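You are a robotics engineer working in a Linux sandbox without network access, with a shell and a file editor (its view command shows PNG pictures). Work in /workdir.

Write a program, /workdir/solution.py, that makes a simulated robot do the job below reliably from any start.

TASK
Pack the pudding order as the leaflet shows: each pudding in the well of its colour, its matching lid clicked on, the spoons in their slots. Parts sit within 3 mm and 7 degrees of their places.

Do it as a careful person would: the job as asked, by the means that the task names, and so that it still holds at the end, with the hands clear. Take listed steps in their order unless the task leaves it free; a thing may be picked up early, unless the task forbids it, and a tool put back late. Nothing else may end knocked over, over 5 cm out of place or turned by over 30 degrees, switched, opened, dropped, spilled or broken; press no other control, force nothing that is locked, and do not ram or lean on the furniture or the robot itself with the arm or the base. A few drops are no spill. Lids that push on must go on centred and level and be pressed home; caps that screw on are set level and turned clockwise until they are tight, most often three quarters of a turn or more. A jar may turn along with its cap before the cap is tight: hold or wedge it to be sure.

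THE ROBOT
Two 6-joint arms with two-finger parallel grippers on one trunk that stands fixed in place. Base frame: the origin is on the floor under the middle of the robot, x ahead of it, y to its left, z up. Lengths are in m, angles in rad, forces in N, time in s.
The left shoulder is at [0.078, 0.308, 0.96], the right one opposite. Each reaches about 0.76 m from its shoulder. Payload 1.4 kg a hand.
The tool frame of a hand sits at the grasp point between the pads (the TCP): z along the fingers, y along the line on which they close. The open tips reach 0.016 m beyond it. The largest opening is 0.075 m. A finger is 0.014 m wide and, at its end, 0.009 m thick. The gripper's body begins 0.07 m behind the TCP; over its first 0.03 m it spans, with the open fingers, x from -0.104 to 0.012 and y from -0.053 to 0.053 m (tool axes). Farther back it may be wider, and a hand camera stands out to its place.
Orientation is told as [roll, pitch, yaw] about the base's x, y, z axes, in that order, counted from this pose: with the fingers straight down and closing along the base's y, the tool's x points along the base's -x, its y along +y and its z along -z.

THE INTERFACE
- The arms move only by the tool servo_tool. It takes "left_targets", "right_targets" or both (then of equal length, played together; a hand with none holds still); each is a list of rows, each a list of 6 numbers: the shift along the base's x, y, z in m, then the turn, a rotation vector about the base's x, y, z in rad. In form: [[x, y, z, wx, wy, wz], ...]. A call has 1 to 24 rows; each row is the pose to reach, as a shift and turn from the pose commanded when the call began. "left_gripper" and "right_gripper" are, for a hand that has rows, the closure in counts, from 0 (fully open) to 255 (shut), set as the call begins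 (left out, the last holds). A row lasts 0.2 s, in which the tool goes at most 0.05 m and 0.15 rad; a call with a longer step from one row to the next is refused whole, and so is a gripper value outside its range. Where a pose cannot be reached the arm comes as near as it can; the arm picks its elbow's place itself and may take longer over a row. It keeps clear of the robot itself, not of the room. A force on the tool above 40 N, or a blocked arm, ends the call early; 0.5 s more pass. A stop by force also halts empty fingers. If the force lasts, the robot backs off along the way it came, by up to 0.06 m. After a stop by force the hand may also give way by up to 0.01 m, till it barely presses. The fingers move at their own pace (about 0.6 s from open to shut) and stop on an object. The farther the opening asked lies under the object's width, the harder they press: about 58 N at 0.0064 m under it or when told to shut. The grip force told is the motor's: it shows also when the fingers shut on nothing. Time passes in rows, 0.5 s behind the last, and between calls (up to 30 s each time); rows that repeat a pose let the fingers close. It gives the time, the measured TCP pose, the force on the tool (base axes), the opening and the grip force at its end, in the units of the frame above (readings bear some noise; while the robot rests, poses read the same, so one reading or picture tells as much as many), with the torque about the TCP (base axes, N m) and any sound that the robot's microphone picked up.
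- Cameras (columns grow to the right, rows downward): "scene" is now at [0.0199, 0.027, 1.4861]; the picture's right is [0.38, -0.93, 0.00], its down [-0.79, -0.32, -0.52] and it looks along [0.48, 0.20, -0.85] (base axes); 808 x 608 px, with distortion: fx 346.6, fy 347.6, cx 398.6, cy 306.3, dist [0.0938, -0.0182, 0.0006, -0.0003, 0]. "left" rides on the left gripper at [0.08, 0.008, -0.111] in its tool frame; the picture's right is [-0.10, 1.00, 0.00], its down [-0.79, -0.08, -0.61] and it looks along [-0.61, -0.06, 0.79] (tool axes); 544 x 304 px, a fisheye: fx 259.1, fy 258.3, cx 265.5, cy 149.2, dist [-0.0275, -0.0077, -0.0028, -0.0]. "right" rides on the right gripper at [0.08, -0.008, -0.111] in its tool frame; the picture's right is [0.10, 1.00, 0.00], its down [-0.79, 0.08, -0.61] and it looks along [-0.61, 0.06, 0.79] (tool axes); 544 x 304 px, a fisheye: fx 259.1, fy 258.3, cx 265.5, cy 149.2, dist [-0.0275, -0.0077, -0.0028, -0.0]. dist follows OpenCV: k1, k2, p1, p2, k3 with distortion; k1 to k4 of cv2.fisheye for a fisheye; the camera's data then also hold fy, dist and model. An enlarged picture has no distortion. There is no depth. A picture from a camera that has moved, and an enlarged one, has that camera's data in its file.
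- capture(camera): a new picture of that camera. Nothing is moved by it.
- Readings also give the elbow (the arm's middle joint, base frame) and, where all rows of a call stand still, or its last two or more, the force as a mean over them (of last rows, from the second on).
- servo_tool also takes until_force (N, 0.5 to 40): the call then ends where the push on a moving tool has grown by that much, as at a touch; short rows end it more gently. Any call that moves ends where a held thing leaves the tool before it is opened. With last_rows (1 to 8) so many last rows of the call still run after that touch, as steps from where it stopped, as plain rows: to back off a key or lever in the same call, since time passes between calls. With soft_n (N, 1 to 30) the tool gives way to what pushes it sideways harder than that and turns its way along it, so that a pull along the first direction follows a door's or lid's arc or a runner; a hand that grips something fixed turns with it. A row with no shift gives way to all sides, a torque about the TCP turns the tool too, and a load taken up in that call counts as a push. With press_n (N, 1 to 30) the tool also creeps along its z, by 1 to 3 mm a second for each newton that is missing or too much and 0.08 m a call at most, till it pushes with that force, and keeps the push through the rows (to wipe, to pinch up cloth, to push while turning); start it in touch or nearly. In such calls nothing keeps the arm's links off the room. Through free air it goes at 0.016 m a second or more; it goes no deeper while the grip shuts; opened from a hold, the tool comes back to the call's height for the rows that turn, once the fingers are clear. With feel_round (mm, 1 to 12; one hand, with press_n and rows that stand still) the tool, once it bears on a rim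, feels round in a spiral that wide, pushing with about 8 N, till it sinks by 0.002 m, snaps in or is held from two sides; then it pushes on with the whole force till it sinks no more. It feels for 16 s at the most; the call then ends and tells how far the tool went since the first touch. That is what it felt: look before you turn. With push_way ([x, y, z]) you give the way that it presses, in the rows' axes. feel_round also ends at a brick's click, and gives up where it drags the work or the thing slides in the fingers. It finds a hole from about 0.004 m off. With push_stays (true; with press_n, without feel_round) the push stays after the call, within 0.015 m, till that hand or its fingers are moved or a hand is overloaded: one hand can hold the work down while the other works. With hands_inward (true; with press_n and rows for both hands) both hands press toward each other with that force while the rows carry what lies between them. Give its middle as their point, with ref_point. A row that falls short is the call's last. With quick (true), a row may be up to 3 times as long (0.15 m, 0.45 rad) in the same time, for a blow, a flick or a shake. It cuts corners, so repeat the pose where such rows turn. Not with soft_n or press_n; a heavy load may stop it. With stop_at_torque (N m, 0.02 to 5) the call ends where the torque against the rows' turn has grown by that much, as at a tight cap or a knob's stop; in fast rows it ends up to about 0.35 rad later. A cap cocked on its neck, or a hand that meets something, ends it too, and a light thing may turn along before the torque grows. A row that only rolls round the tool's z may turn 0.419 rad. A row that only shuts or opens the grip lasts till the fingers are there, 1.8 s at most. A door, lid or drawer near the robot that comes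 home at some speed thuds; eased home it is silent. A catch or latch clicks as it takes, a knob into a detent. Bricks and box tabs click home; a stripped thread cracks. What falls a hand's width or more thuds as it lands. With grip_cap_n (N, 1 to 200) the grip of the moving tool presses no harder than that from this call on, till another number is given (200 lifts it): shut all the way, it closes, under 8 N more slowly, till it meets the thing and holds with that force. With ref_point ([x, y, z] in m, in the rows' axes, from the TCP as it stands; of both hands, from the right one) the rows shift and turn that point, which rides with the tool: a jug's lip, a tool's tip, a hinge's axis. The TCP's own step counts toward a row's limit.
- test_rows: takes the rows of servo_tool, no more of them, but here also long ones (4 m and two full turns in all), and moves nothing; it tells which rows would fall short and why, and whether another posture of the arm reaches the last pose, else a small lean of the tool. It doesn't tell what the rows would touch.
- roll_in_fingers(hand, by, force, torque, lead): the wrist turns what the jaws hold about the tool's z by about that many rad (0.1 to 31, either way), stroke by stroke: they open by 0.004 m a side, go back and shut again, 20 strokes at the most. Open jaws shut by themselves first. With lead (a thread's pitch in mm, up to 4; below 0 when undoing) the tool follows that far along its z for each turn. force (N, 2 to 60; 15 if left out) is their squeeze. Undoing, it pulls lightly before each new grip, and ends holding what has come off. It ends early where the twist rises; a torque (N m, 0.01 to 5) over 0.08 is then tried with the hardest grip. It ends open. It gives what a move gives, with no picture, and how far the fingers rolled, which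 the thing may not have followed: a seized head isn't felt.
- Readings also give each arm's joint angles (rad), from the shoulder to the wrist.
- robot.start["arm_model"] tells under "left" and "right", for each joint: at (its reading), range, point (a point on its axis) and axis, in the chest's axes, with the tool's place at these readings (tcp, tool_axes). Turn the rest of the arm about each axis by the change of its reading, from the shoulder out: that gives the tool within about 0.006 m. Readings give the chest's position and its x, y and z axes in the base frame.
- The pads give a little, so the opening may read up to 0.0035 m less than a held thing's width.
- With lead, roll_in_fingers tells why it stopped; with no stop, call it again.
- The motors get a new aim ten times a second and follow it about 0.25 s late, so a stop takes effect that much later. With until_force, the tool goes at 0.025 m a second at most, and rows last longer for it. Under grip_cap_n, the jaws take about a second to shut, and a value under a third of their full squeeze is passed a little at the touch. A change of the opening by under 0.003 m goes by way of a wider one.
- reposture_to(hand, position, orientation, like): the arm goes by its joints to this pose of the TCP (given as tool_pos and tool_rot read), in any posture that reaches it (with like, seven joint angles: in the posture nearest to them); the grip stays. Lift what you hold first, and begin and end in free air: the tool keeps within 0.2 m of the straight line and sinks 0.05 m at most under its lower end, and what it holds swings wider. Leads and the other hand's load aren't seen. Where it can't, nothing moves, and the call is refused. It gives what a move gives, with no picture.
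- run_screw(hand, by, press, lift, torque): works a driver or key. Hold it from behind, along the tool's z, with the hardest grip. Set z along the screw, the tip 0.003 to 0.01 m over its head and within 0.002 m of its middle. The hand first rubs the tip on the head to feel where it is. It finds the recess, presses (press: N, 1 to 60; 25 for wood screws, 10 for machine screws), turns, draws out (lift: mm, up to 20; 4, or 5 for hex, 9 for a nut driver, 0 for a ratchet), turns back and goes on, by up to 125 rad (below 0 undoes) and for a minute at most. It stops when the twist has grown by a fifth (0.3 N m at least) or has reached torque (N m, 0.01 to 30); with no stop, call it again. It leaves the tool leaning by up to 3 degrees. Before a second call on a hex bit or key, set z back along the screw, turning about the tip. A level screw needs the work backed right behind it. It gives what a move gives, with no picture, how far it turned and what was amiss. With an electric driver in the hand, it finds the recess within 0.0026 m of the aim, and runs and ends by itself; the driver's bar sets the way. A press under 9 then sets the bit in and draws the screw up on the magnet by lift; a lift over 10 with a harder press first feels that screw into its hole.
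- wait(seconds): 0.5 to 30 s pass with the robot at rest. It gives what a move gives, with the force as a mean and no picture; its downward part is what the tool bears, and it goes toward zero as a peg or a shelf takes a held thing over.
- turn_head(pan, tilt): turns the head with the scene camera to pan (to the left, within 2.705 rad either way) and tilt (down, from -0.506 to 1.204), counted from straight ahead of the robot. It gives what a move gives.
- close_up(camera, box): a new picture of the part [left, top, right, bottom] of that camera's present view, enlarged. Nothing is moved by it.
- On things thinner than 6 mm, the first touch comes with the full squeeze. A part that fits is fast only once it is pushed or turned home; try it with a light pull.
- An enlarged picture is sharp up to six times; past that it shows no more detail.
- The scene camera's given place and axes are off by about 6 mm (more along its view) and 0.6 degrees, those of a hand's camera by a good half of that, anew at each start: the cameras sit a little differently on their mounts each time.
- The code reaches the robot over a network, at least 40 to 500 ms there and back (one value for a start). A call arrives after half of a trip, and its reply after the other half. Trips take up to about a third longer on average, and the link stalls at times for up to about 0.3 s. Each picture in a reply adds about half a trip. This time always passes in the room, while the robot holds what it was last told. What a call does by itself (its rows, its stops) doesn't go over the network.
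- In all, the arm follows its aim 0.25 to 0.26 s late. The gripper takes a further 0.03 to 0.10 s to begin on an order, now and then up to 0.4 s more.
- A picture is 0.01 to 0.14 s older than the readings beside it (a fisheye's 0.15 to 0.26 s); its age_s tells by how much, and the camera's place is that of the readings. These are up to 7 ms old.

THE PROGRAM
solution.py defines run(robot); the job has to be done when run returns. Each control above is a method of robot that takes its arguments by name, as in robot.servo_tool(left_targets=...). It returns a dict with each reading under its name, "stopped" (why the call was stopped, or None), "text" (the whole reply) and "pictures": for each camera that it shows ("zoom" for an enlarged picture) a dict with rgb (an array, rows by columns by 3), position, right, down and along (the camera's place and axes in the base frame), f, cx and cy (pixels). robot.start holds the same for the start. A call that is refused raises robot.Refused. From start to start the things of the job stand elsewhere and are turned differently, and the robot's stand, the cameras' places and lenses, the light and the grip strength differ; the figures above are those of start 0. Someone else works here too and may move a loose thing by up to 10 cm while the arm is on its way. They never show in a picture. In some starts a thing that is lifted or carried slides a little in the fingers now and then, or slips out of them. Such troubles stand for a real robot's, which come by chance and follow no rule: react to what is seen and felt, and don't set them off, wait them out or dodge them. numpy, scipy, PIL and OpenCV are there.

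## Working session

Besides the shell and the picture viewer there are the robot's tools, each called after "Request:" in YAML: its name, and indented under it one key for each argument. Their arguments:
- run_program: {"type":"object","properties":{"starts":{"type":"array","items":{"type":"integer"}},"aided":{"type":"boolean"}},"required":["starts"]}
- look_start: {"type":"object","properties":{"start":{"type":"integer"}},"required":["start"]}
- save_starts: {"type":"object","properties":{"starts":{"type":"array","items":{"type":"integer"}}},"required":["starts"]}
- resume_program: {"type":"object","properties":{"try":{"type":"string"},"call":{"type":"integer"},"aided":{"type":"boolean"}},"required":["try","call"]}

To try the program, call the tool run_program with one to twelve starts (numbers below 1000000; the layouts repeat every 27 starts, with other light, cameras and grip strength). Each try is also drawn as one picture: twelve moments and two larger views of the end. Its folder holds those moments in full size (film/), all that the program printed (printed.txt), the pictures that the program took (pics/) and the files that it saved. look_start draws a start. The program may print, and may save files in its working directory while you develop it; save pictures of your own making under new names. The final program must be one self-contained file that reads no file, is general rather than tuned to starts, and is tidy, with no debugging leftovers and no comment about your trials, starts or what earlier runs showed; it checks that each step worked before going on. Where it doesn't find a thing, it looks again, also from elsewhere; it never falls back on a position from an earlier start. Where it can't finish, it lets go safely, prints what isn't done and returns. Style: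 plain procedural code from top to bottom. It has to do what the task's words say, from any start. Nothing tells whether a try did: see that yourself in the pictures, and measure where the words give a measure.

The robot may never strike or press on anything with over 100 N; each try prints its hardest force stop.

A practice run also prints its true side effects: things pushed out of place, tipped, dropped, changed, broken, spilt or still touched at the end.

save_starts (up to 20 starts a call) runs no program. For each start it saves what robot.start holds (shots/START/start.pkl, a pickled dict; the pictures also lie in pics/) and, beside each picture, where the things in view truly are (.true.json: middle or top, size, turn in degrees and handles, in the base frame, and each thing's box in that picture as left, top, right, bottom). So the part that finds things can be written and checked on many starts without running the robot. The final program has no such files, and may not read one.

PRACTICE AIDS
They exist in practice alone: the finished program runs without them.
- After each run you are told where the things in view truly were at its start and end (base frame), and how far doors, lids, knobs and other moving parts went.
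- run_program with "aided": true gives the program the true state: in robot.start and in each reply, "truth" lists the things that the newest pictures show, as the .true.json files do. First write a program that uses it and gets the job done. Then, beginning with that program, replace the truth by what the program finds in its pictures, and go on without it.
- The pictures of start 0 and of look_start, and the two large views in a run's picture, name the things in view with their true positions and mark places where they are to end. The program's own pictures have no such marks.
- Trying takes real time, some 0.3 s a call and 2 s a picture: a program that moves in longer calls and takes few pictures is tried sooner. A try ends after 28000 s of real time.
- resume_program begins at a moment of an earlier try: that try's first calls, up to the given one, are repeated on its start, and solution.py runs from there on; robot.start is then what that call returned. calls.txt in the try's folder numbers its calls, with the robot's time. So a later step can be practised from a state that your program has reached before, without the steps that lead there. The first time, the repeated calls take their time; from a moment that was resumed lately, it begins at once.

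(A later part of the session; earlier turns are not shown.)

Request:
run_program:
  starts: [284,311,338,290,289,300]

```text
start 284: the program ran to its end; ended at 930 s after 497 calls; force stops 0; side effects: none; picture: runs/042_start284/film.png
truly, at the start (base frame, m): matcha pudding middle [0.478, 0.123, 0.778], turned -78.0 degrees; mango pudding middle [0.71, -0.103, 0.778], turned -108.0 degrees; berry pudding middle [0.783, 0.062, 0.778], turned -107.0 degrees; cocoa pudding middle [0.617, 0.204, 0.778], turned 133.0 degrees; birch spoon middle [0.714, -0.007, 0.795], turned -135.0 degrees; birch spoon middle [0.672, -0.049, 0.795], turned -135.0 degrees; birch spoon middle [0.417, -0.304, 0.795], turned -135.0 degrees; birch spoon middle [0.375, -0.346, 0.795], turned -135.0 degrees; green pudding lid middle [0.286, -0.355, 0.755], turned 176.0 degrees; yellow pudding lid middle [0.53, 0.03, 0.755], turned -127.0 degrees; pink pudding lid middle [0.543, -0.279, 0.755], turned -39.0 degrees; brown pudding lid middle [0.202, -0.23, 0.755], turned -135.0 degrees; pulp carrier middle [0.453, -0.085, 0.764], turned -135.0 degrees; pudding board middle [0.491, -0.124, 0.758], turned -135.0 degrees
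truly, at the end (base frame, m): matcha pudding middle [0.466, -0.065, 0.782], turned -97.0 degrees; mango pudding middle [0.401, -0.131, 0.782], turned -101.0 degrees; berry pudding middle [0.402, -0.003, 0.782], turned -130.0 degrees; cocoa pudding middle [0.339, -0.069, 0.782], turned 94.0 degrees; birch spoon middle [0.434, -0.184, 0.799], turned -135.0 degrees; birch spoon middle [0.462, -0.154, 0.799], turned -135.0 degrees; birch spoon middle [0.518, -0.097, 0.799], turned -135.0 degrees; birch spoon middle [0.49, -0.126, 0.799], turned -135.0 degrees; green pudding lid middle [0.466, -0.065, 0.812], turned -15.0 degrees; yellow pudding lid middle [0.401, -0.131, 0.812], turned 177.0 degrees; pink pudding lid middle [0.402, -0.003, 0.812], turned 1.0 degrees; brown pudding lid middle [0.167, -0.229, 0.755], turned -134.0 degrees
lid cocoa - the board does not slide
lid cocoa - the board does not slide
lid cocoa - the board does not slide
lid cocoa - it is out of reach
lid cocoa - it is out of reach
Not packed: lid cocoa

start 311: the program ran to its end; ended at 1010 s after 503 calls; force stops 0; side effects: none; picture: runs/042_start311/film.png
truly, at the start (base frame, m): matcha pudding middle [0.478, 0.123, 0.778], turned -78.0 degrees; mango pudding middle [0.71, -0.103, 0.778], turned -108.0 degrees; berry pudding middle [0.783, 0.062, 0.778], turned -107.0 degrees; cocoa pudding middle [0.617, 0.204, 0.778], turned 133.0 degrees; birch spoon middle [0.714, -0.007, 0.795], turned -135.0 degrees; birch spoon middle [0.672, -0.049, 0.795], turned -135.0 degrees; birch spoon middle [0.417, -0.304, 0.795], turned -135.0 degrees; birch spoon middle [0.375, -0.346, 0.795], turned -135.0 degrees; green pudding lid middle [0.286, -0.355, 0.755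], turned 176.0 degrees; yellow pudding lid middle [0.53, 0.03, 0.755], turned -127.0 degrees; pink pudding lid middle [0.543, -0.279, 0.755], turned -39.0 degrees; brown pudding lid middle [0.202, -0.23, 0.755], turned -135.0 degrees; pulp carrier middle [0.453, -0.085, 0.764], turned -135.0 degrees; pudding board middle [0.491, -0.124, 0.758], turned -135.0 degrees; pudding order leaflet middle [0.704, -0.388, 0.873], turned -133.0 degrees
truly, at the end (base frame, m): matcha pudding middle [0.468, -0.066, 0.782], turned -95.0 degrees; mango pudding middle [0.404, -0.132, 0.782], turned -116.0 degrees; berry pudding middle [0.403, -0.005, 0.782], turned -129.0 degrees; cocoa pudding middle [0.341, -0.072, 0.782], turned 107.0 degrees; birch spoon middle [0.437, -0.184, 0.799], turned -134.0 degrees; birch spoon middle [0.465, -0.155, 0.799], turned -134.0 degrees; birch spoon middle [0.492, -0.126, 0.799], turned -134.0 degrees; birch spoon middle [0.52, -0.098, 0.799], turned -134.0 degrees; green pudding lid middle [0.468, -0.066, 0.812], turned -17.0 degrees; yellow pudding lid middle [0.404, -0.132, 0.812], turned 162.0 degrees; pink pudding lid middle [0.403, -0.005, 0.812], turned -30.0 degrees; brown pudding lid middle [0.17, -0.233, 0.755], turned -134.0 degrees
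cup cocoa - it is not where it was seen
lid cocoa - the board does not slide
lid cocoa - the board does not slide
lid cocoa - the board does not slide
lid cocoa - it is out of reach
lid cocoa - it is out of reach
Not packed: lid cocoa

start 338: the program ran to its end; ended at 1186 s after 509 calls; force stops 0; side effects: none; picture: runs/042_start338/film.png
truly, at the start (base frame, m): matcha pudding middle [0.478, 0.123, 0.778], turned -78.0 degrees; mango pudding middle [0.71, -0.103, 0.778], turned -108.0 degrees; berry pudding middle [0.783, 0.062, 0.778], turned -107.0 degrees; cocoa pudding middle [0.617, 0.205, 0.778], turned 133.0 degrees; birch spoon middle [0.714, -0.007, 0.795], turned -135.0 degrees; birch spoon middle [0.672, -0.049, 0.795], turned -135.0 degrees; birch spoon middle [0.417, -0.304, 0.795], turned -135.0 degrees; birch spoon middle [0.375, -0.346, 0.795], turned -135.0 degrees; green pudding lid middle [0.286, -0.355, 0.755], turned 176.0 degrees; yellow pudding lid middle [0.53, 0.031, 0.755], turned -127.0 degrees; pink pudding lid middle [0.543, -0.278, 0.755], turned -39.0 degrees; brown pudding lid middle [0.202, -0.23, 0.755], turned -135.0 degrees; pulp carrier middle [0.453, -0.085, 0.764], turned -135.0 degrees; pudding board middle [0.491, -0.124, 0.758], turned -135.0 degrees
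truly, at the end (base frame, m): matcha pudding middle [0.467, -0.066, 0.782], turned -96.0 degrees; mango pudding middle [0.403, -0.131, 0.782], turned -116.0 degrees; berry pudding middle [0.403, -0.003, 0.782], turned -130.0 degrees; cocoa pudding middle [0.34, -0.07, 0.782], turned 94.0 degrees; birch spoon middle [0.438, -0.186, 0.799], turned -134.0 degrees; birch spoon middle [0.463, -0.154, 0.799], turned -134.0 degrees; birch spoon middle [0.492, -0.127, 0.799], turned -134.0 degrees; birch spoon middle [0.52, -0.099, 0.799], turned -134.0 degrees; green pudding lid middle [0.467, -0.066, 0.812], turned -32.0 degrees; yellow pudding lid middle [0.403, -0.131, 0.812], turned 177.0 degrees; pink pudding lid middle [0.403, -0.003, 0.812], turned 16.0 degrees; brown pudding lid middle [0.168, -0.23, 0.755], turned -134.0 degrees
cup berry - it is a farther stretch than it seemed
lid cocoa - the board does not slide
lid cocoa - the board does not slide
lid cocoa - the board does not slide
lid cocoa - it is out of reach
lid cocoa - it is out of reach
Not packed: lid cocoa

start 290: the program ran to its end; ended at 767 s after 364 calls; force stops 0; side effects: none; picture: runs/042_start290/film.png
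truly, at the start (base frame, m): matcha pudding middle [0.494, 0.12, 0.778], turned -67.0 degrees; mango pudding middle [0.759, 0.021, 0.778], turned 119.0 degrees; berry pudding middle [0.666, -0.085, 0.778], turned -3.0 degrees; cocoa pudding middle [0.557, 0.202, 0.778], turned 106.0 degrees; birch spoon middle [0.679, 0.028, 0.795], turned -135.0 degrees; birch spoon middle [0.636, -0.014, 0.795], turned -135.0 degrees; birch spoon middle [0.382, -0.269, 0.795], turned -135.0 degrees; birch spoon middle [0.339, -0.311, 0.795], turned -135.0 degrees; green pudding lid middle [0.281, -0.263, 0.755], turned 55.0 degrees; yellow pudding lid middle [0.454, -0.249, 0.755], turned -56.0 degrees; pink pudding lid middle [0.559, -0.147, 0.755], turned 120.0 degrees; brown pudding lid middle [0.368, -0.206, 0.755], turned 120.0 degrees; pulp carrier middle [0.417, -0.049, 0.764], turned -135.0 degrees; pudding board middle [0.456, -0.088, 0.758], turned -135.0 degrees; pudding order leaflet middle [0.719, -0.345, 0.873], turned -125.0 degrees; slim battery pack middle [0.488, -0.375, 1.353], turned -135.0 degrees
truly, at the end (base frame, m): matcha pudding middle [0.47, -0.035, 0.782], turned -99.0 degrees; mango pudding middle [0.405, -0.099, 0.782], turned 167.0 degrees; berry pudding middle [0.407, 0.028, 0.782], turned -9.0 degrees; cocoa pudding middle [0.343, -0.037, 0.782], turned 67.0 degrees; birch spoon middle [0.437, -0.151, 0.799], turned -135.0 degrees; birch spoon middle [0.467, -0.124, 0.799], turned -135.0 degrees; birch spoon middle [0.522, -0.068, 0.799], turned -135.0 degrees; birch spoon middle [0.494, -0.095, 0.799], turned -135.0 degrees; green pudding lid middle [0.47, -0.035, 0.812], turned 107.0 degrees; yellow pudding lid middle [0.405, -0.099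, 0.812], turned 57.0 degrees; pink pudding lid middle [0.407, 0.028, 0.812], turned -168.0 degrees; brown pudding lid middle [0.343, -0.037, 0.812], turned 150.0 degrees
The order is packed.

start 289: the program ran to its end; ended at 686 s after 371 calls; force stops 0; side effects: none; picture: runs/042_start289/film.png
truly, at the start (base frame, m): matcha pudding middle [0.613, 0.073, 0.778], turned -2.0 degrees; mango pudding middle [0.701, -0.073, 0.778], turned 117.0 degrees; berry pudding middle [0.574, 0.206, 0.778], turned -17.0 degrees; cocoa pudding middle [0.538, -0.21, 0.778], turned -42.0 degrees; birch spoon middle [0.672, 0.021, 0.795], turned -135.0 degrees; birch spoon middle [0.417, -0.233, 0.795], turned -135.0 degrees; birch spoon middle [0.375, -0.276, 0.795], turned -135.0 degrees; green pudding lid middle [0.301, -0.071, 0.755], turned 97.0 degrees; yellow pudding lid middle [0.353, -0.163, 0.755], turned 177.0 degrees; pink pudding lid middle [0.466, -0.26, 0.755], turned 36.0 degrees; brown pudding lid middle [0.328, -0.339, 0.755], turned 41.0 degrees; pulp carrier middle [0.453, -0.014, 0.764], turned -135.0 degrees; pudding board middle [0.491, -0.053, 0.758], turned -135.0 degrees; slim battery pack middle [0.445, -0.417, 1.353], turned -135.0 degrees
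truly, at the end (base frame, m): matcha pudding middle [0.506, 0.001, 0.782], turned -13.0 degrees; mango pudding middle [0.441, -0.064, 0.782], turned 114.0 degrees; berry pudding middle [0.443, 0.064, 0.782], turned -39.0 degrees; cocoa pudding middle [0.378, -0.003, 0.782], turned -9.0 degrees; birch spoon middle [0.53, -0.062, 0.799], turned -132.0 degrees; birch spoon middle [0.559, -0.033, 0.799], turned -134.0 degrees; birch spoon middle [0.502, -0.09, 0.799], turned -135.0 degrees; birch spoon middle [0.474, -0.118, 0.799], turned -134.0 degrees; green pudding lid middle [0.506, 0.001, 0.812], turned 166.0 degrees; yellow pudding lid middle [0.441, -0.064, 0.812], turned -116.0 degrees; pink pudding lid middle [0.443, 0.064, 0.812], turned 74.0 degrees; brown pudding lid middle [0.378, -0.003, 0.812], turned 137.0 degrees
The order is packed.

start 300: the program ran to its end; ended at 884 s after 447 calls; force stops 0; side effects: none; picture: runs/042_start300/film.png
truly, at the start (base frame, m): matcha pudding middle [0.534, 0.173, 0.778], turned -135.0 degrees; mango pudding middle [0.776, 0.122, 0.778], turned -46.0 degrees; berry pudding middle [0.587, 0.287, 0.778], turned -77.0 degrees; cocoa pudding middle [0.639, 0.147, 0.778], turned 117.0 degrees; birch spoon middle [0.714, 0.064, 0.795], turned -135.0 degrees; birch spoon middle [0.672, 0.021, 0.795], turned -135.0 degrees; birch spoon middle [0.417, -0.233, 0.795], turned -135.0 degrees; birch spoon middle [0.375, -0.276, 0.795], turned -135.0 degrees; green pudding lid middle [0.332, -0.172, 0.755], turned -73.0 degrees; yellow pudding lid middle [0.533, -0.21, 0.755], turned 67.0 degrees; pink pudding lid middle [0.371, -0.365, 0.755], turned -147.0 degrees; brown pudding lid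 middle [0.297, -0.318, 0.755], turned -33.0 degrees; pulp carrier middle [0.453, -0.014, 0.764], turned -135.0 degrees; pudding board middle [0.491, -0.053, 0.758], turned -135.0 degrees
truly, at the end (base frame, m): matcha pudding middle [0.476, -0.021, 0.782], turned -172.0 degrees; mango pudding middle [0.406, -0.084, 0.782], turned -49.0 degrees; berry pudding middle [0.415, 0.043, 0.782], turned -112.0 degrees; cocoa pudding middle [0.348, -0.019, 0.782], turned 85.0 degrees; birch spoon middle [0.498, -0.084, 0.799], turned -137.0 degrees; birch spoon middle [0.528, -0.057, 0.799], turned -137.0 degrees; birch spoon middle [0.467, -0.11, 0.799], turned -137.0 degrees; birch spoon middle [0.439, -0.139, 0.799], turned -137.0 degrees; green pudding lid middle [0.476, -0.021, 0.812], turned -49.0 degrees; yellow pudding lid middle [0.406, -0.084, 0.812], turned 29.0 degrees; pink pudding lid middle [0.415, 0.043, 0.812], turned -58.0 degrees; brown pudding lid middle [0.348, -0.019, 0.812], turned 93.0 degrees
The order is packed.
```

```bash
cd /workdir && grep -n "DRAW" runs/042_start{284,311,338,300}/say.txt | cut -c1-200; n=$(grep -n "DRAW " runs/042_start284/say.txt | sed -n 2p | cut -d: -f1); sed -n "$n,$((n+42))p" runs/042_start284/say.txt | cut -c1-220
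```

```text
runs/042_start284/say.txt:227:[240 474] DRAW stand:1 [-0.95  0.32  0.  ] 41.3 10.5
runs/042_start284/say.txt:273:[284 559] DRAWN 43.0 0.2 deck [-6.9, -4.8]
runs/042_start284/say.txt:355:[365 705] DRAW stand:2 [1. 0. 0.] 50.0 8.8
runs/042_start284/say.txt:389:[398 756] DRAWN 44.7 0.3 deck [-7.2, -4.3]
runs/042_start284/say.txt:391:[400 756] DRAW stand:2 [1. 0. 0.] 52.0 8.7
runs/042_start284/say.txt:425:[433 814] DRAWN 45.5 0.3 deck [-7.5, -4.2]
runs/042_start284/say.txt:427:[435 814] DRAW stand:2 [1. 0. 0.] 52.0 8.8
runs/042_start284/say.txt:462:[469 874] DRAWN 45.9 0.4 deck [-7.7, -4.2]
runs/042_start311/say.txt:251:[263 539] DRAW stand:1 [-0.95  0.3   0.  ] 41.3 10.6
runs/042_start311/say.txt:298:[308 636] DRAWN 44.8 0.4 deck [0.2, 3.1]
runs/042_start311/say.txt:378:[387 788] DRAW stand:2 [1. 0. 0.] 50.0 8.4
runs/042_start311/say.txt:392:[400 815] DRAWN 47.6 0.4 deck [0.9, 3.0]
runs/042_start311/say.txt:394:[402 815] DRAW stand:2 [1. 0. 0.] 52.0 8.4
runs/042_start311/say.txt:432:[439 881] DRAWN 43.4 1.2 deck [0.5, 3.2]
runs/042_start311/say.txt:434:[441 881] DRAW stand:2 [1. 0. 0.] 46.0 8.4
runs/042_start311/say.txt:469:[475 947] DRAWN 43.4 1.3 deck [0.2, 3.3]
runs/042_start338/say.txt:227:[238 569] DRAW stand:1 [-0.95  0.32  0.  ] 41.3 10.6
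runs/042_start338/say.txt:272:[281 675] DRAWN 43.5 0.3 deck [-2.9, -1.7]
runs/042_start338/say.txt:366:[375 881] DRAW stand:2 [1. 0. 0.] 50.0 8.6
runs/042_start338/say.txt:401:[409 951] DRAWN 45.2 0.4 deck [-3.2, -0.7]
runs/042_start338/say.txt:403:[411 951] DRAW stand:2 [1. 0. 0.] 52.0 8.5
runs/042_start338/say.txt:438:[445 1030] DRAWN 45.0 0.6 deck [-3.5, -0.8]
runs/042_start338/say.txt:440:[447 1030] DRAW stand:2 [1. 0. 0.] 50.0 8.7
runs/042_start338/say.txt:475:[481 1114] DRAWN 45.6 0.7 deck [-3.8, -0.8]
runs/042_start300/say.txt:141:[145 346] DRAW stand:3 [-0.88 -0.48  0.  ] 42.0 17.1
runs/042_start300/say.txt:187:[191 433] DRAWN 40.1 -2.2 deck [0.3, -0.4]
[365 705] DRAW stand:2 [1. 0. 0.] 50.0 8.8
[365 705] PICK stand:2 r 0 0.0216 spin -45.3 cost 0.1 None [367.4, -305.8, 747.5] real 1407
[366 716]   servo r 16 cmd [257.9, 200.3, -131.7] [5.4, 1.4, 30.3] miss [2.0, -2.0, 4.0] [-0.0, -0.5, 0.1] F [-0.5, -0.1, 0.8] w 44.0 0.1 {'right_gripper': 107}  
[368 716] LOOK fit163 r stand:2 ok hand [2.2, -0.4, -0.9] [0.0, -0.0, -0.0] bias [-9.4, -6.6, -1.6] [0.1, 2.7, 0.9]  target [-0.2, 0.0, 0.0] [-0.0, -0.0, 0.0] fix [0.97] 
[369 719]   servo r 8 cmd [-4.0, 2.4, -45.9] [-0.1, 0.6, -0.1] miss [-0.4, 1.5, -0.3] [0.2, 0.0, 0.1] F [-0.8, -0.5, 1.0] w 44.0 0.1   
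[369 719]  homed [0.4, -1.5, -1.7] in 0
[370 720]   servo r 1 cmd [0.0, 0.0, 0.0] [0.0, 0.0, 0.0] miss [-0.8, -0.7, -0.4] [-0.2, 0.2, 0.0] F [0.1, 0.4, 1.9] w 22.5 51.0 {'grip_cap_n': 200, 'right_gripper': 255}  
[371 721]   servo r 2 cmd [8.0, 0.0, 0.0] [0.0, 0.0, 0.0] miss [-7.8, 0.4, -0.4] [0.1, 0.9, -0.0] F [-5.7, -2.2, 0.7] w 22.3 50.9   
[372 721]   carrier True [-1.5, -0.1] [403.9, -85.8] -45.1
[373 723]   servo r 2 cmd [8.0, 0.0, 0.0] [0.0, 0.0, 0.0] miss [-7.5, 0.0, -0.3] [0.6, 1.7, 0.1] F [-6.1, -1.6, 0.1] w 22.9 51.3   
[374 723]   carrier True [-0.5, -0.0] [403.8, -85.9] -45.1
[375 726]   servo r 2 cmd [8.0, 0.0, 0.0] [0.0, 0.0, 0.0] miss [-7.6, 0.1, -0.4] [0.3, 1.7, 0.0] F [-8.1, -1.8, 0.0] w 23.1 50.7   
[376 726]   carrier True [-0.3, 0.0] [403.9, -85.8] -45.1
[377 728]   servo r 2 cmd [8.0, 0.0, 0.0] [0.0, 0.0, 0.0] miss [-7.6, 0.0, -0.1] [0.3, 1.6, 0.0] F [-9.5, -2.4, 0.1] w 23.4 51.2   
[378 728]   carrier True [-0.4, -0.1] [403.9, -85.9] -45.1
[379 731]   servo r 2 cmd [8.0, 0.0, 0.0] [0.0, 0.0, 0.0] miss [-7.6, 0.1, -0.3] [0.2, 1.7, 0.1] F [-10.0, -1.7, 0.3] w 23.6 50.9   
[380 731]   carrier True [-0.3, 0.0] [404.0, -85.9] -45.1
[381 733]   servo r 2 cmd [8.0, 0.0, 0.0] [0.0, 0.0, 0.0] miss [-7.6, -0.1, -0.1] [0.2, 1.6, -0.0] F [-11.4, -1.8, 0.9] w 24.1 51.0   
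[382 733]   carrier True [-0.5, -0.0] [403.9, -85.9] -45.1
[383 736]   servo r 2 cmd [8.0, 0.0, 0.0] [0.0, 0.0, 0.0] miss [-7.4, 0.1, 0.2] [0.1, 1.8, 0.1] F [-13.1, -2.1, 0.5] w 24.7 50.5   
[384 736]   carrier True [-0.5, 0.1] [404.0, -85.7] -45.1
[385 738]   servo r 2 cmd [8.0, 0.0, 0.0] [0.0, 0.0, 0.0] miss [-7.4, -0.1, -0.2] [0.2, 1.7, -0.1] F [-12.2, -2.8, 0.7] w 24.9 50.9   
[386 738]   carrier True [-0.5, -0.0] [404.1, -85.8] -45.1
[387 740]   servo r 2 cmd [8.0, 0.0, 0.0] [0.0, 0.0, 0.0] miss [-7.4, 0.1, -0.1] [0.1, 1.8, 0.0] F [-14.9, -2.3, 0.7] w 25.6 51.1   
[388 740]   carrier True [-0.6, -0.0] [404.2, -85.8] -45.1
[389 743]   servo r 2 cmd [8.0, 0.0, 0.0] [0.0, 0.0, 0.0] miss [-7.4, -0.2, -0.3] [0.3, 1.8, -0.0] F [-16.5, -2.4, -0.9] w 26.0 51.2   
[390 743]   carrier True [-0.5, -0.1] [404.2, -85.9] -45.1
[391 746]   servo r 2 cmd [8.0, 0.0, 0.0] [0.0, 0.0, 0.0] miss [-7.2, -0.1, 0.0] [0.1, 1.8, 0.1] F [-16.1, -2.1, 0.1] w 26.4 51.2   
[392 746]   carrier True [-0.7, 0.1] [404.3, -85.8] -45.1
[393 751]   servo r 14 cmd [-82.5, 0.0, 0.0] [0.0, 0.0, 0.0] miss [79.3, -1.5, 4.2] [-1.4, -17.3, 0.2] F [3.5, -3.0, 1.7] w 22.4 50.6   
[394 752]   servo r 1 cmd [0.0, 0.0, 0.0] [0.0, 0.0, 0.0] miss [1.7, 0.6, -1.9] [-0.0, -0.5, -0.1] F [2.5, -0.3, -0.9] w 33.2 0.0 {'grip_cap_n': 200, 'right_gripper': 141}  
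[395 753]   servo r 5 cmd [-0.4, 0.0, 49.9] [-0.0, 0.0, -0.0] miss [-0.2, 1.4, -5.0] [-0.1, -0.1, -0.2] F [-0.3, -0.1, -0.6] w 33.2 0.1   
[396 756]   servo r 12 cmd [-259.9, -203.3, 127.0] [-5.7, -1.6, -30.1] miss [0.5, 1.0, 1.8] [-0.4, 0.3, 0.0] F [1.1, -0.2, -0.8] w 33.2 0.1   
[398 756] RAISE the board does not slide
[398 756] DRAWN 44.7 0.3 deck [-7.2, -4.3]
[400 756] SURVEY fit178 fits 1 carrier 0.95 [0.1, 0.0] s/cumat=1.00 s/cuman=1.00 s/cucoc=0.96 s/cuber=0.96 s/limat=0.92 s/liman=0.86 s/liber=0.94 s/sp0=0.96 s/sp1=0.94 s/sp2=0.99 s/sp3=0.95 unconfirmed ['lid:cocoa'] new 
[400 756] DRAW stand:2 [1. 0. 0.] 52.0 8.7
[400 756] PICK stand:2 r 0 0.0216 spin -45.2 cost 0.1 None [366.1, -305.1, 747.2] real 1558
[401 772]   servo r 15 cmd [255.8, 201.2, -130.9] [5.4, 0.9, 29.8] miss [2.8, -1.3, 4.7] [-0.4, -0.6, -0.2] F [-2.0, 0.6, 0.4] w 43.2 0.0 {'right_gripper': 107}  
[403 773] LOOK fit179 r stand:2 ok hand [-1.3, 0.1, -0.4] [0.0, 0.0, 0.0] bias [-10.6, -6.4, -2.0] [0.1, 2.7, 1.0]  target [0.3, -0.0, 0.0] [-0.0, -0.0, -0.0] fix [0.97] 
[404 776]   servo r 8 cmd [-0.9, 1.4, -47.1] [0.2, 0.6, 0.2] miss [-0.6, 0.8, -1.0] [0.2, 0.0, -0.1] F [0.6, -0.9, 0.5] w 43.2 0.1   
[404 776]  homed [0.6, -0.8, -1.0] in 0
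[405 777]   servo r 1 cmd [0.0, 0.0, 0.0] [0.0, 0.0, 0.0] miss [-0.4, -1.3, -0.2] [-0.1, 0.2, -0.0] F [1.9, 0.0, 1.5] w 22.4 51.0 {'grip_cap_n': 200, 'right_gripper': 255}  
```

```bash
cd /workdir && for r in 042_start284 042_start300 041_start255; do echo $r; n=$(grep -n "PICK stand" runs/$r/say.txt | sed -n 1p | cut -d: -f1); sed -n "$n,$((n+46))p" runs/$r/say.txt | grep -v LOOK | cut -c1-150; done
```

```text
042_start284
[240 474] PICK stand:1 r 45 0.015 spin 44.5 cost 1.4 None [666.0, -57.4, 747.9] real 932
[241 509]   servo r 21 cmd [535.8, 438.2, -53.5] [-14.1, -45.1, 112.8] miss [2.5, 0.5, 1.0] [0.0, 0.5, -0.1] F [-8.9, -2.6, -1.4] w 37.1 0.1 {'right_g
[242 510]   servo r 6 cmd [7.3, 5.6, -72.7] [0.3, -0.4, 1.5] miss [0.3, -1.6, 3.9] [-0.1, -0.2, -0.5] F [-5.3, -1.7, 1.5] w 37.1 0.0   
[245 513]   servo r 3 cmd [-0.4, 5.1, -13.4] [0.3, -0.2, 0.8] miss [2.1, -1.0, -0.3] [0.2, -0.3, 0.3] F [-1.1, -0.2, 0.3] w 37.1 0.0   
[245 513]  homed [-2.1, 1.0, 0.3] in 0
[246 514]   servo r 2 cmd [0.7, 3.2, -7.9] [-0.1, 0.2, -0.2] miss [-2.2, 0.4, -4.3] [-0.1, 0.2, 0.2] F [-8.8, -3.5, 2.0] w 37.1 0.1   
[246 514]  homed [2.5, 0.4, 2.3] in 1
[247 515]   servo r 2 cmd [4.6, 2.9, -7.0] [-0.0, -0.0, -0.2] miss [0.9, -0.2, 2.2] [0.2, -0.3, 0.3] F [-3.3, -0.9, 0.4] w 37.1 0.1   
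[248 516]   servo r 2 cmd [0.2, 0.8, -3.1] [-0.1, 0.2, -0.3] miss [-0.0, 0.8, 0.4] [-0.1, -0.0, 0.0] F [-1.8, 0.1, 0.0] w 37.1 0.0   
[248 516]  homed [0.1, -0.5, -1.2] in 2
[251 518]   servo r 2 cmd [2.4, 2.2, -9.4] [0.1, 0.2, -0.1] miss [0.8, -0.9, -0.2] [-0.0, -0.2, 0.2] F [2.6, 0.7, -0.2] w 37.1 0.1   
[252 519]   servo r 2 cmd [0.1, 1.3, -2.2] [0.1, 0.2, -0.2] miss [0.3, -0.2, 1.0] [0.1, -0.0, -0.3] F [1.7, 0.3, -0.5] w 37.1 0.1   
[252 519]  homed [-0.3, 0.6, -1.6] in 2
[253 520]   servo r 1 cmd [0.0, 0.0, 0.0] [0.0, 0.0, 0.0] miss [-0.3, 0.2, -0.3] [0.1, 0.1, 0.4] F [1.0, -1.1, 0.2] w 15.4 50.6 {'grip_cap_n': 200, 'r
[254 521]   servo r 2 cmd [-7.6, 2.6, 0.0] [0.0, 0.0, 0.0] miss [6.8, -1.9, 1.3] [0.4, -1.1, 0.0] F [13.5, 0.9, -0.7] w 15.4 50.3   
[255 521]   carrier True [-0.1, -0.3] [446.8, -91.1] -45.4
[256 524]   servo r 2 cmd [-7.6, 2.6, 0.0] [0.0, 0.0, 0.0] miss [6.7, -3.0, -0.1] [0.4, -1.2, 0.0] F [9.7, 0.7, -1.1] w 15.5 50.9   
[257 524]   carrier True [0.6, -0.3] [446.8, -91.2] -45.4
[258 526]   servo r 2 cmd [-7.6, 2.6, 0.0] [0.0, 0.0, 0.0] miss [6.4, -2.4, 0.8] [0.5, -1.7, -0.2] F [13.7, 0.5, 0.6] w 16.0 50.7   
[259 526]   carrier True [0.9, -0.4] [446.6, -91.3] -45.3
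[260 528]   servo r 2 cmd [-7.6, 2.6, 0.0] [0.0, 0.0, 0.0] miss [6.3, -2.3, 0.1] [-0.0, -1.4, -0.4] F [15.6, -0.1, -0.4] w 16.3 51.2   
[261 528]   carrier True [1.1, -0.3] [446.5, -91.1] -45.3
[262 531]   servo r 2 cmd [-7.6, 2.6, 0.0] [0.0, 0.0, 0.0] miss [2.9, -2.2, 0.2] [0.0, -0.4, -0.7] F [14.7, 0.8, 0.7] w 16.7 50.7   
[263 531]   carrier True [0.4, -1.5] [442.6, -91.2] -45.4
[264 533]   servo r 2 cmd [-7.6, 2.6, 0.0] [0.0, 0.0, 0.0] miss [1.5, -2.1, 0.5] [0.0, 0.1, -0.5] F [15.9, 0.8, -0.8] w 16.8 50.3   
[265 533]   carrier True [-0.2, -1.5] [436.8, -90.7] -45.4
[266 535]   servo r 2 cmd [-7.6, 2.6, 0.0] [0.0, 0.0, 0.0] miss [0.4, -1.7, -0.1] [-0.1, 0.2, -0.4] F [16.0, -0.2, -0.9] w 16.9 51.3   
[267 535]   carrier True [-0.1, -1.7] [430.0, -90.2] -45.4
[268 538]   servo r 2 cmd [-7.6, 2.6, 0.0] [0.0, 0.0, 0.0] miss [1.1, -1.9, -0.2] [-0.1, -0.1, -0.3] F [14.3, -0.9, -0.2] w 17.1 50.9   
[269 538]   carrier True [-0.1, -1.3] [423.9, -89.3] -45.4
[270 540]   servo r 2 cmd [-7.6, 2.6, 0.0] [0.0, 0.0, 0.0] miss [1.9, -1.6, 0.6] [-0.3, -0.1, -0.4] F [17.6, 0.8, -1.1] w 17.3 51.3   
[271 540]   carrier True [0.2, -1.3] [418.6, -88.8] -45.3
[272 542]   servo r 2 cmd [-7.6, 2.6, 0.0] [0.0, 0.0, 0.0] miss [1.3, -1.1, -0.6] [-0.3, -0.1, -0.3] F [14.0, -2.8, 0.0] w 17.5 51.3   
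[273 542]   carrier True [0.2, -0.9] [412.7, -87.6] -45.2
[274 544]   servo r 1 cmd [-3.8, 1.3, 0.0] [0.0, 0.0, 0.0] miss [-0.4, -0.6, -0.2] [0.0, -0.1, -0.0] F [15.0, -0.2, 0.8] w 17.6 50.5   
[275 544]   carrier True [0.1, -0.7] [408.8, -86.9] -45.2
[276 546]   servo r 1 cmd [-3.8, 1.3, 0.0] [0.0, 0.0, 0.0] miss [1.1, -0.5, 1.3] [-0.0, 0.0, -0.1] F [20.8, 0.6, -2.7] w 17.6 50.7   
[277 546]   carrier True [-0.2, -0.2] [406.0, -86.2] -45.2
[278 550]   servo r 7 cmd [38.4, -13.2, 0.0] [0.0, 0.0, 0.0] miss [-35.7, 10.1, -3.9] [-1.1, 6.8, 3.3] F [-7.3, -6.2, 1.8] w 15.4 51.0   
[279 551]   servo r 1 cmd [0.0, 0.0, 0.0] [0.0, 0.0, 0.0] miss [-0.2, 8.1, 2.3] [0.3, -0.7, -0.2] F [0.1, -0.6, 1.2] w 27.7 0.4 {'grip_cap_n': 200, 'r
[280 552]   servo r 5 cmd [-13.9, -13.9, 45.9] [-0.0, -0.0, 0.0] miss [0.2, 2.7, -9.8] [-0.5, 0.1, -0.2] F [1.8, 0.3, -0.1] w 27.7 0.1   
[281 557]   servo r 21 cmd [-343.5, -339.7, 108.9] [1.8, 32.5, -85.3] miss [-4.5, 2.7, -0.5] [0.5, 0.2, -0.7] F [0.2, -0.3, -0.5] w 27.7 0.0   
[282 559]   servo r 7 cmd [-152.0, -120.4, 15.2] [8.9, 6.4, -32.2] miss [1.7, 0.1, 4.1] [-0.1, -0.2, 0.1] F [0.5, -0.2, -2.0] w 27.7 0.0   
[284 559] DRAWN 43.0 0.2 deck [-6.9, -4.8]
[286 559] SURVEY fit144 fits 1 carrier 0.93 [-0.2, 0.1] s/cumat=0.97 s/cuman=0.97 s/cucoc=0.96 s/cuber=0.98 s/limat=0.95 s/liman=0.90 s/liber=0.95 s/s
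042_start300
[145 346] PICK stand:3 r 0 0.015 spin 44.6 cost 0.1 None [375.9, -276.7, 748.0] real 803
[146 381]   servo r 20 cmd [244.1, 202.5, -134.9] [3.6, 3.5, 119.1] miss [-0.6, 0.5, 0.7] [0.4, -0.1, -0.7] F [0.4, -0.6, -0.6] w 37.1 0.1 {'right_gri
[149 384]   servo r 7 cmd [0.1, -0.3, -44.1] [-0.1, 0.0, 0.6] miss [2.5, 0.8, 2.1] [-0.1, -0.3, 0.2] F [1.3, 0.9, 1.3] w 37.1 0.0   
[150 385]   servo r 2 cmd [-2.0, -0.7, -3.3] [0.1, 0.2, -0.1] miss [-0.3, -0.6, -0.6] [-0.1, -0.1, 0.1] F [-0.4, 0.0, 0.4] w 37.1 0.1   
[150 385]  homed [-0.2, 0.5, -0.2] in 1
[151 386]   servo r 1 cmd [0.0, 0.0, 0.0] [0.0, 0.0, 0.0] miss [-0.3, -0.3, 0.1] [-0.1, 0.1, 0.0] F [0.8, 1.3, 0.9] w 15.2 54.5 {'grip_cap_n': 200, 'r
[152 387]   servo r 2 cmd [-7.0, -3.9, 0.0] [0.0, 0.0, 0.0] miss [6.8, 3.4, -0.3] [0.8, -0.9, -0.2] F [7.0, 1.5, 1.9] w 15.3 53.6   
[153 387]   carrier True [-0.1, 0.4] [456.2, -13.8] -45.3
[154 390]   servo r 2 cmd [-7.0, -3.9, 0.0] [0.0, 0.0, 0.0] miss [5.9, 3.6, -0.1] [1.2, -1.2, -0.1] F [7.1, 0.8, -0.4] w 15.3 54.7   
[155 390]   carrier True [0.8, 0.6] [456.0, -13.8] -45.3
[156 392]   servo r 2 cmd [-7.0, -3.9, 0.0] [0.0, 0.0, 0.0] miss [5.7, 3.7, -0.2] [1.0, -1.3, -0.0] F [7.6, 0.4, 0.5] w 15.3 54.3   
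[157 392]   carrier True [1.0, 0.6] [455.9, -13.8] -45.3
[158 394]   servo r 2 cmd [-7.0, -3.9, 0.0] [0.0, 0.0, 0.0] miss [6.7, 3.4, -0.7] [0.5, -1.2, -0.0] F [7.2, 1.3, 1.0] w 15.8 54.0   
[159 394]   carrier True [0.6, 0.2] [456.0, -13.9] -45.3
[160 396]   servo r 2 cmd [-7.0, -3.9, 0.0] [0.0, 0.0, 0.0] miss [6.5, 3.5, -0.4] [0.9, -1.4, -0.0] F [9.9, 1.9, 0.1] w 15.9 53.5   
[161 396]   carrier True [0.4, 0.4] [455.8, -13.8] -45.3
[162 398]   servo r 2 cmd [-7.0, -3.9, 0.0] [0.0, 0.0, 0.0] miss [6.5, 3.5, -0.3] [0.9, -1.3, 0.1] F [8.7, 2.9, -0.6] w 15.7 53.8   
[163 398]   carrier True [0.5, 0.2] [455.8, -13.9] -45.3
[164 400]   servo r 2 cmd [-7.0, -3.9, 0.0] [0.0, 0.0, 0.0] miss [6.5, 3.6, -0.2] [0.9, -1.6, 0.1] F [11.7, 2.6, -0.8] w 16.3 54.1   
[165 400]   carrier True [0.4, 0.3] [455.7, -13.9] -45.3
[166 402]   servo r 2 cmd [-7.0, -3.9, 0.0] [0.0, 0.0, 0.0] miss [6.3, 3.5, -0.5] [0.8, -1.1, 0.1] F [10.8, 5.0, -0.7] w 16.1 53.7   
[167 402]   carrier True [0.7, 0.3] [455.7, -13.9] -45.3
[168 405]   servo r 2 cmd [-7.0, -3.9, 0.0] [0.0, 0.0, 0.0] miss [6.4, 3.3, -0.4] [0.8, -1.5, -0.1] F [11.7, 6.8, -0.3] w 16.2 54.3   
[169 405]   carrier True [0.7, 0.3] [455.8, -14.0] -45.3
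[170 407]   servo r 2 cmd [-7.0, -3.9, 0.0] [0.0, 0.0, 0.0] miss [6.4, 3.8, -0.6] [0.8, -1.2, 0.2] F [11.4, 7.9, 0.5] w 16.3 54.2   
[171 407]   carrier True [0.4, 0.3] [455.6, -14.0] -45.3
[172 409]   servo r 2 cmd [-7.0, -3.9, 0.0] [0.0, 0.0, 0.0] miss [0.3, 2.7, -0.1] [0.9, -0.3, -0.2] F [11.6, 8.2, 0.5] w 16.2 53.7   
[173 409]   carrier True [1.3, 1.0] [451.3, -16.2] -45.7
[174 411]   servo r 2 cmd [-7.0, -3.9, 0.0] [0.0, 0.0, 0.0] miss [0.2, 2.0, 0.6] [0.6, -0.1, -0.3] F [11.9, 8.6, 0.3] w 16.1 53.9   
[175 411]   carrier True [1.2, 0.6] [446.4, -18.9] -46.1
[176 414]   servo r 2 cmd [-7.0, -3.9, 0.0] [0.0, 0.0, 0.0] miss [0.0, 1.1, 0.0] [0.5, 0.2, -0.3] F [12.6, 9.2, 0.9] w 16.0 54.4   
[177 414]   carrier True [1.2, 0.3] [441.0, -22.1] -46.5
[178 416]   servo r 2 cmd [-7.0, -3.9, 0.0] [0.0, 0.0, 0.0] miss [1.0, 1.2, -0.1] [0.4, -0.0, -0.3] F [11.2, 8.8, -0.6] w 16.1 54.4   
[179 416]   carrier True [1.2, -0.3] [436.4, -25.6] -46.9
[180 418]   servo r 2 cmd [-7.0, -3.9, 0.0] [0.0, 0.0, 0.0] miss [-0.2, 0.6, 0.3] [0.3, -0.1, -0.4] F [12.0, 9.8, 0.0] w 15.4 54.1   
[181 418]   carrier True [1.5, 0.1] [431.0, -29.3] -47.2
[182 420]   servo r 1 cmd [-3.5, -1.9, 0.0] [0.0, 0.0, 0.0] miss [-0.3, 0.0, 0.1] [0.2, 0.1, -0.1] F [11.5, 10.5, -0.1] w 15.4 54.4   
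[183 420]   carrier True [0.6, -0.5] [427.9, -31.9] -47.4
[184 422]   servo r 1 cmd [-3.5, -1.9, 0.0] [0.0, 0.0, 0.0] miss [-0.9, -0.3, 0.2] [0.1, 0.1, -0.2] F [11.1, 10.4, 0.3] w 15.4 54.4   
[185 422]   carrier True [1.2, -0.2] [424.7, -34.5] -47.6
[186 426]   servo r 13 cmd [66.8, 36.8, 0.0] [0.0, 0.0, 0.0] miss [-62.5, -35.3, 4.0] [-9.7, 12.2, -0.2] F [-5.3, 2.5, 2.3] w 15.3 54.2   
[187 427]   servo r 1 cmd [0.0, 0.0, 0.0] [0.0, 0.0, 0.0] miss [-1.6, -3.5, -2.2] [-0.6, 1.2, 1.9] F [-1.1, 0.9, 0.6] w 27.4 0.0 {'grip_cap_n': 200, '
[188 429]   servo r 5 cmd [-0.1, -0.0, 49.9] [-0.0, 0.0, -0.0] miss [-2.4, -0.9, -3.1] [-0.1, 0.6, 0.3] F [0.0, 0.4, -0.4] w 27.4 0.0   
[189 433]   servo r 20 cmd [-196.1, -179.7, 128.7] [-4.4, -2.4, -119.6] miss [3.9, -1.2, 1.0] [-0.6, 0.8, 0.5] F [-0.6, -1.0, -0.5] w 27.4 0.1   
[191 433] DRAWN 40.1 -2.2 deck [0.3, -0.4]
[191 433]  SEAT spoon:3 stand:0 [-0.4, 0.1, 0.4] 0.1 False
041_start255
[159 416] PICK stand:2 r 0 0.0216 spin 135.1 cost 1.3 None [480.0, -160.1, 748.1] real 976
[160 452]   servo r 21 cmd [235.9, 229.9, -85.6] [-2.6, 3.5, 134.3] miss [-4.4, 3.6, -1.1] [0.6, 0.0, -0.7] F [-0.6, -0.6, 0.3] w 43.7 0.1 {'right_gri
[161 455]   servo r 13 cmd [130.5, 122.4, -45.3] [-3.9, -2.7, 75.1] miss [3.3, -3.2, 2.4] [0.0, -0.4, 0.2] F [-4.3, -2.5, 0.5] w 43.7 0.0   
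[164 458]   servo r 2 cmd [11.1, 1.3, 2.2] [0.3, -0.7, 0.6] miss [-0.4, 0.9, -1.3] [-0.1, 0.1, 0.0] F [-2.9, -1.6, 0.4] w 43.7 0.1   
[167 461]   servo r 2 cmd [1.2, -3.1, -8.8] [0.0, -0.1, -0.1] miss [0.8, 1.2, 1.9] [0.0, -0.1, 0.3] F [2.7, -0.4, 0.0] w 43.7 0.0   
[167 461]  homed [-0.8, -1.2, -1.8] in 0
[168 463]   servo r 2 cmd [-0.7, -0.9, -9.9] [-0.0, 0.1, -0.2] miss [0.1, -0.8, 0.6] [-0.0, 0.0, 0.1] F [-0.1, 0.1, 0.0] w 43.7 0.0   
[168 463]  homed [-0.0, 0.5, -3.7] in 1
[169 464]   servo r 2 cmd [-0.0, 0.3, -10.0] [0.0, 0.0, -0.1] miss [0.5, 0.7, -0.7] [0.0, -0.2, -0.1] F [-0.4, -0.3, -0.5] w 43.7 0.1   
[170 465]   servo r 2 cmd [-0.3, -0.3, -4.0] [-0.0, 0.1, -0.0] miss [-0.9, -0.6, -0.4] [0.0, 0.1, 0.0] F [-0.9, -0.3, 1.2] w 43.7 0.1   
[170 465]  homed [1.0, 0.6, -0.7] in 2
[173 468]   servo r 2 cmd [0.6, 0.5, -10.0] [-0.0, 0.0, 0.0] miss [0.7, -0.1, 0.9] [0.0, -0.2, -0.0] F [0.2, -0.3, 0.0] w 43.7 0.1   
[174 469]   servo r 2 cmd [-0.2, 0.2, -2.7] [-0.0, 0.1, -0.0] miss [-0.5, -0.7, -1.2] [-0.0, 0.2, -0.1] F [-3.9, -1.5, 0.7] w 43.7 0.1   
[174 469]  homed [0.5, 0.8, 0.4] in 2
[175 471]   servo r 1 cmd [0.0, 0.0, 0.0] [0.0, 0.0, 0.0] miss [0.8, 1.6, 0.0] [0.1, -0.0, 0.2] F [1.6, 0.0, 0.9] w 22.2 56.1 {'grip_cap_n': 200, 'rig
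[176 472]   servo r 2 cmd [-7.8, 1.8, 0.0] [0.0, 0.0, 0.0] miss [6.4, 0.1, 0.6] [-0.2, -1.3, -0.2] F [8.2, 2.7, -0.3] w 22.5 56.2   
[178 476]   servo r 2 cmd [-7.8, 1.8, 0.0] [0.0, 0.0, 0.0] miss [6.5, -1.5, -0.3] [-0.1, -1.3, -0.0] F [6.6, 2.3, 0.4] w 22.8 56.6   
[180 478]   servo r 2 cmd [-7.8, 1.8, 0.0] [0.0, 0.0, 0.0] miss [6.6, -1.4, 0.7] [-0.1, -1.4, 0.0] F [9.4, 1.7, 0.3] w 22.5 55.7   
[182 481]   servo r 2 cmd [-7.8, 1.8, 0.0] [0.0, 0.0, 0.0] miss [7.2, -1.3, -0.2] [-0.1, -1.4, -0.1] F [8.9, 1.1, 1.1] w 23.2 55.8   
[184 484]   servo r 2 cmd [-7.8, 1.8, 0.0] [0.0, 0.0, 0.0] miss [6.9, -1.3, 0.5] [-0.0, -1.4, -0.0] F [10.2, -0.4, 0.0] w 23.2 55.7   
[186 488]   servo r 2 cmd [-7.8, 1.8, 0.0] [0.0, 0.0, 0.0] miss [7.0, -1.5, 0.3] [-0.0, -1.5, -0.1] F [13.4, -0.9, -1.4] w 23.5 56.3   
[188 491]   servo r 2 cmd [-7.8, 1.8, 0.0] [0.0, 0.0, 0.0] miss [0.7, 0.6, -0.1] [-0.0, 0.0, -0.4] F [10.4, -0.9, -0.4] w 23.5 56.1   
[190 494]   servo r 2 cmd [-7.8, 1.8, 0.0] [0.0, 0.0, 0.0] miss [-0.2, 0.8, 0.3] [0.2, -0.1, -0.4] F [12.4, -0.6, 0.3] w 23.5 55.8   
[192 497]   servo r 2 cmd [-7.8, 1.8, 0.0] [0.0, 0.0, 0.0] miss [0.4, 0.4, -0.2] [0.2, -0.2, -0.3] F [11.2, -0.6, 0.0] w 23.7 55.9   
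[194 500]   servo r 2 cmd [-7.8, 1.8, 0.0] [0.0, 0.0, 0.0] miss [-1.0, 0.4, 0.2] [0.3, -0.1, -0.3] F [11.3, 0.4, -0.9] w 23.7 56.4   
[196 503]   servo r 2 cmd [-7.8, 1.8, 0.0] [0.0, 0.0, 0.0] miss [-0.5, 0.7, -0.1] [0.1, 0.2, -0.3] F [11.1, 0.1, -0.3] w 23.7 56.2   
[198 506]   servo r 2 cmd [-7.8, 1.8, 0.0] [0.0, 0.0, 0.0] miss [0.0, 0.5, 0.2] [0.3, -0.1, -0.4] F [11.5, 0.1, -1.1] w 23.8 56.6   
[200 509]   servo r 1 cmd [-3.9, 0.9, 0.0] [0.0, 0.0, 0.0] miss [0.9, -0.3, -0.2] [-0.0, 0.0, -0.1] F [11.6, -1.2, -0.9] w 23.8 56.2   
[202 513]   servo r 1 cmd [-3.9, 0.9, 0.0] [0.0, 0.0, 0.0] miss [-0.3, -0.1, 0.3] [0.2, -0.0, -0.2] F [13.1, 0.4, -1.6] w 23.8 56.2   
[204 517]   servo r 7 cmd [39.4, -8.9, 0.0] [0.0, 0.0, 0.0] miss [-35.1, 5.1, -0.7] [-0.1, 6.6, 1.4] F [2.0, 1.4, 0.5] w 22.9 56.2   
[205 518]   servo r 1 cmd [0.0, 0.0, 0.0] [0.0, 0.0, 0.0] miss [-3.7, -0.8, -0.8] [-0.6, 0.9, 0.7] F [-0.2, 0.0, 0.9] w 33.8 0.1 {'grip_cap_n': 200, '
[206 520]   servo r 5 cmd [-1.4, -0.8, 50.5] [-0.0, 0.0, -0.0] miss [-4.7, -2.7, -6.2] [-0.6, 1.4, 0.7] F [0.2, 1.0, -1.2] w 33.8 0.0   
[207 526]   servo r 21 cmd [-181.0, -238.5, 75.8] [8.1, 1.8, -134.3] miss [0.6, 1.0, 2.3] [0.2, -0.9, 0.6] F [1.3, 0.5, 0.4] w 33.8 0.1   
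[208 529]   servo r 13 cmd [-127.8, -127.9, 47.2] [-0.0, -1.5, -75.3] miss [1.9, 0.7, 1.0] [0.3, -0.2, 0.1] F [0.6, -2.6, 1.2] w 33.8 0.0   
[210 529]  SEAT spoon:2 stand:0 [-0.3, -0.0, 0.3] 0.3 False
[212 529] SURVEY fit150 fits 1 carrier 0.93 [-0.1, -0.1] s/cumat=0.88 s/cuman=0.78 s/cucoc=0.87 s/cuber=0.98 s/limat=0.87 s/liman=0.86 s/licoc=0.90 s/
[212 529] PICK spoon:2 l 70 0.022 spin -42.3 cost 0.8 stand:0 [745.3, 130.1, 747.6] real 1317
[213 550]   servo l 21 cmd [601.4, -341.2, -77.1] [21.8, -71.9, -101.7] miss [0.4, 2.3, 3.5] [0.3, 0.1, 0.4] F [3.8, -0.1, -1.3] w 44.0 0.0 {'left_gri
[214 551]   servo l 1 cmd [7.6, -4.4, -1.0] [-0.5, -0.6, -1.5] miss [0.5, -2.1, -0.7] [0.1, -0.1, 0.3] F [-5.2, 0.2, 1.3] w 44.0 0.0   
[218 555]   servo l 3 cmd [5.1, -8.2, -11.6] [0.0, -0.1, -0.7] miss [-0.1, 0.6, 0.7] [-0.2, 0.1, -0.3] F [-7.4, 0.9, -0.3] w 44.0 0.2   
[218 555]  homed [0.1, -0.6, -0.7] in 0
[219 556]   servo l 2 cmd [3.8, -3.8, -7.7] [0.1, -0.1, 0.2] miss [0.4, -1.0, -0.6] [-0.1, -0.1, -0.6] F [-5.9, 0.0, 0.5] w 44.0 0.0   
[219 556]  homed [0.6, -0.0, -1.3] in 1
```

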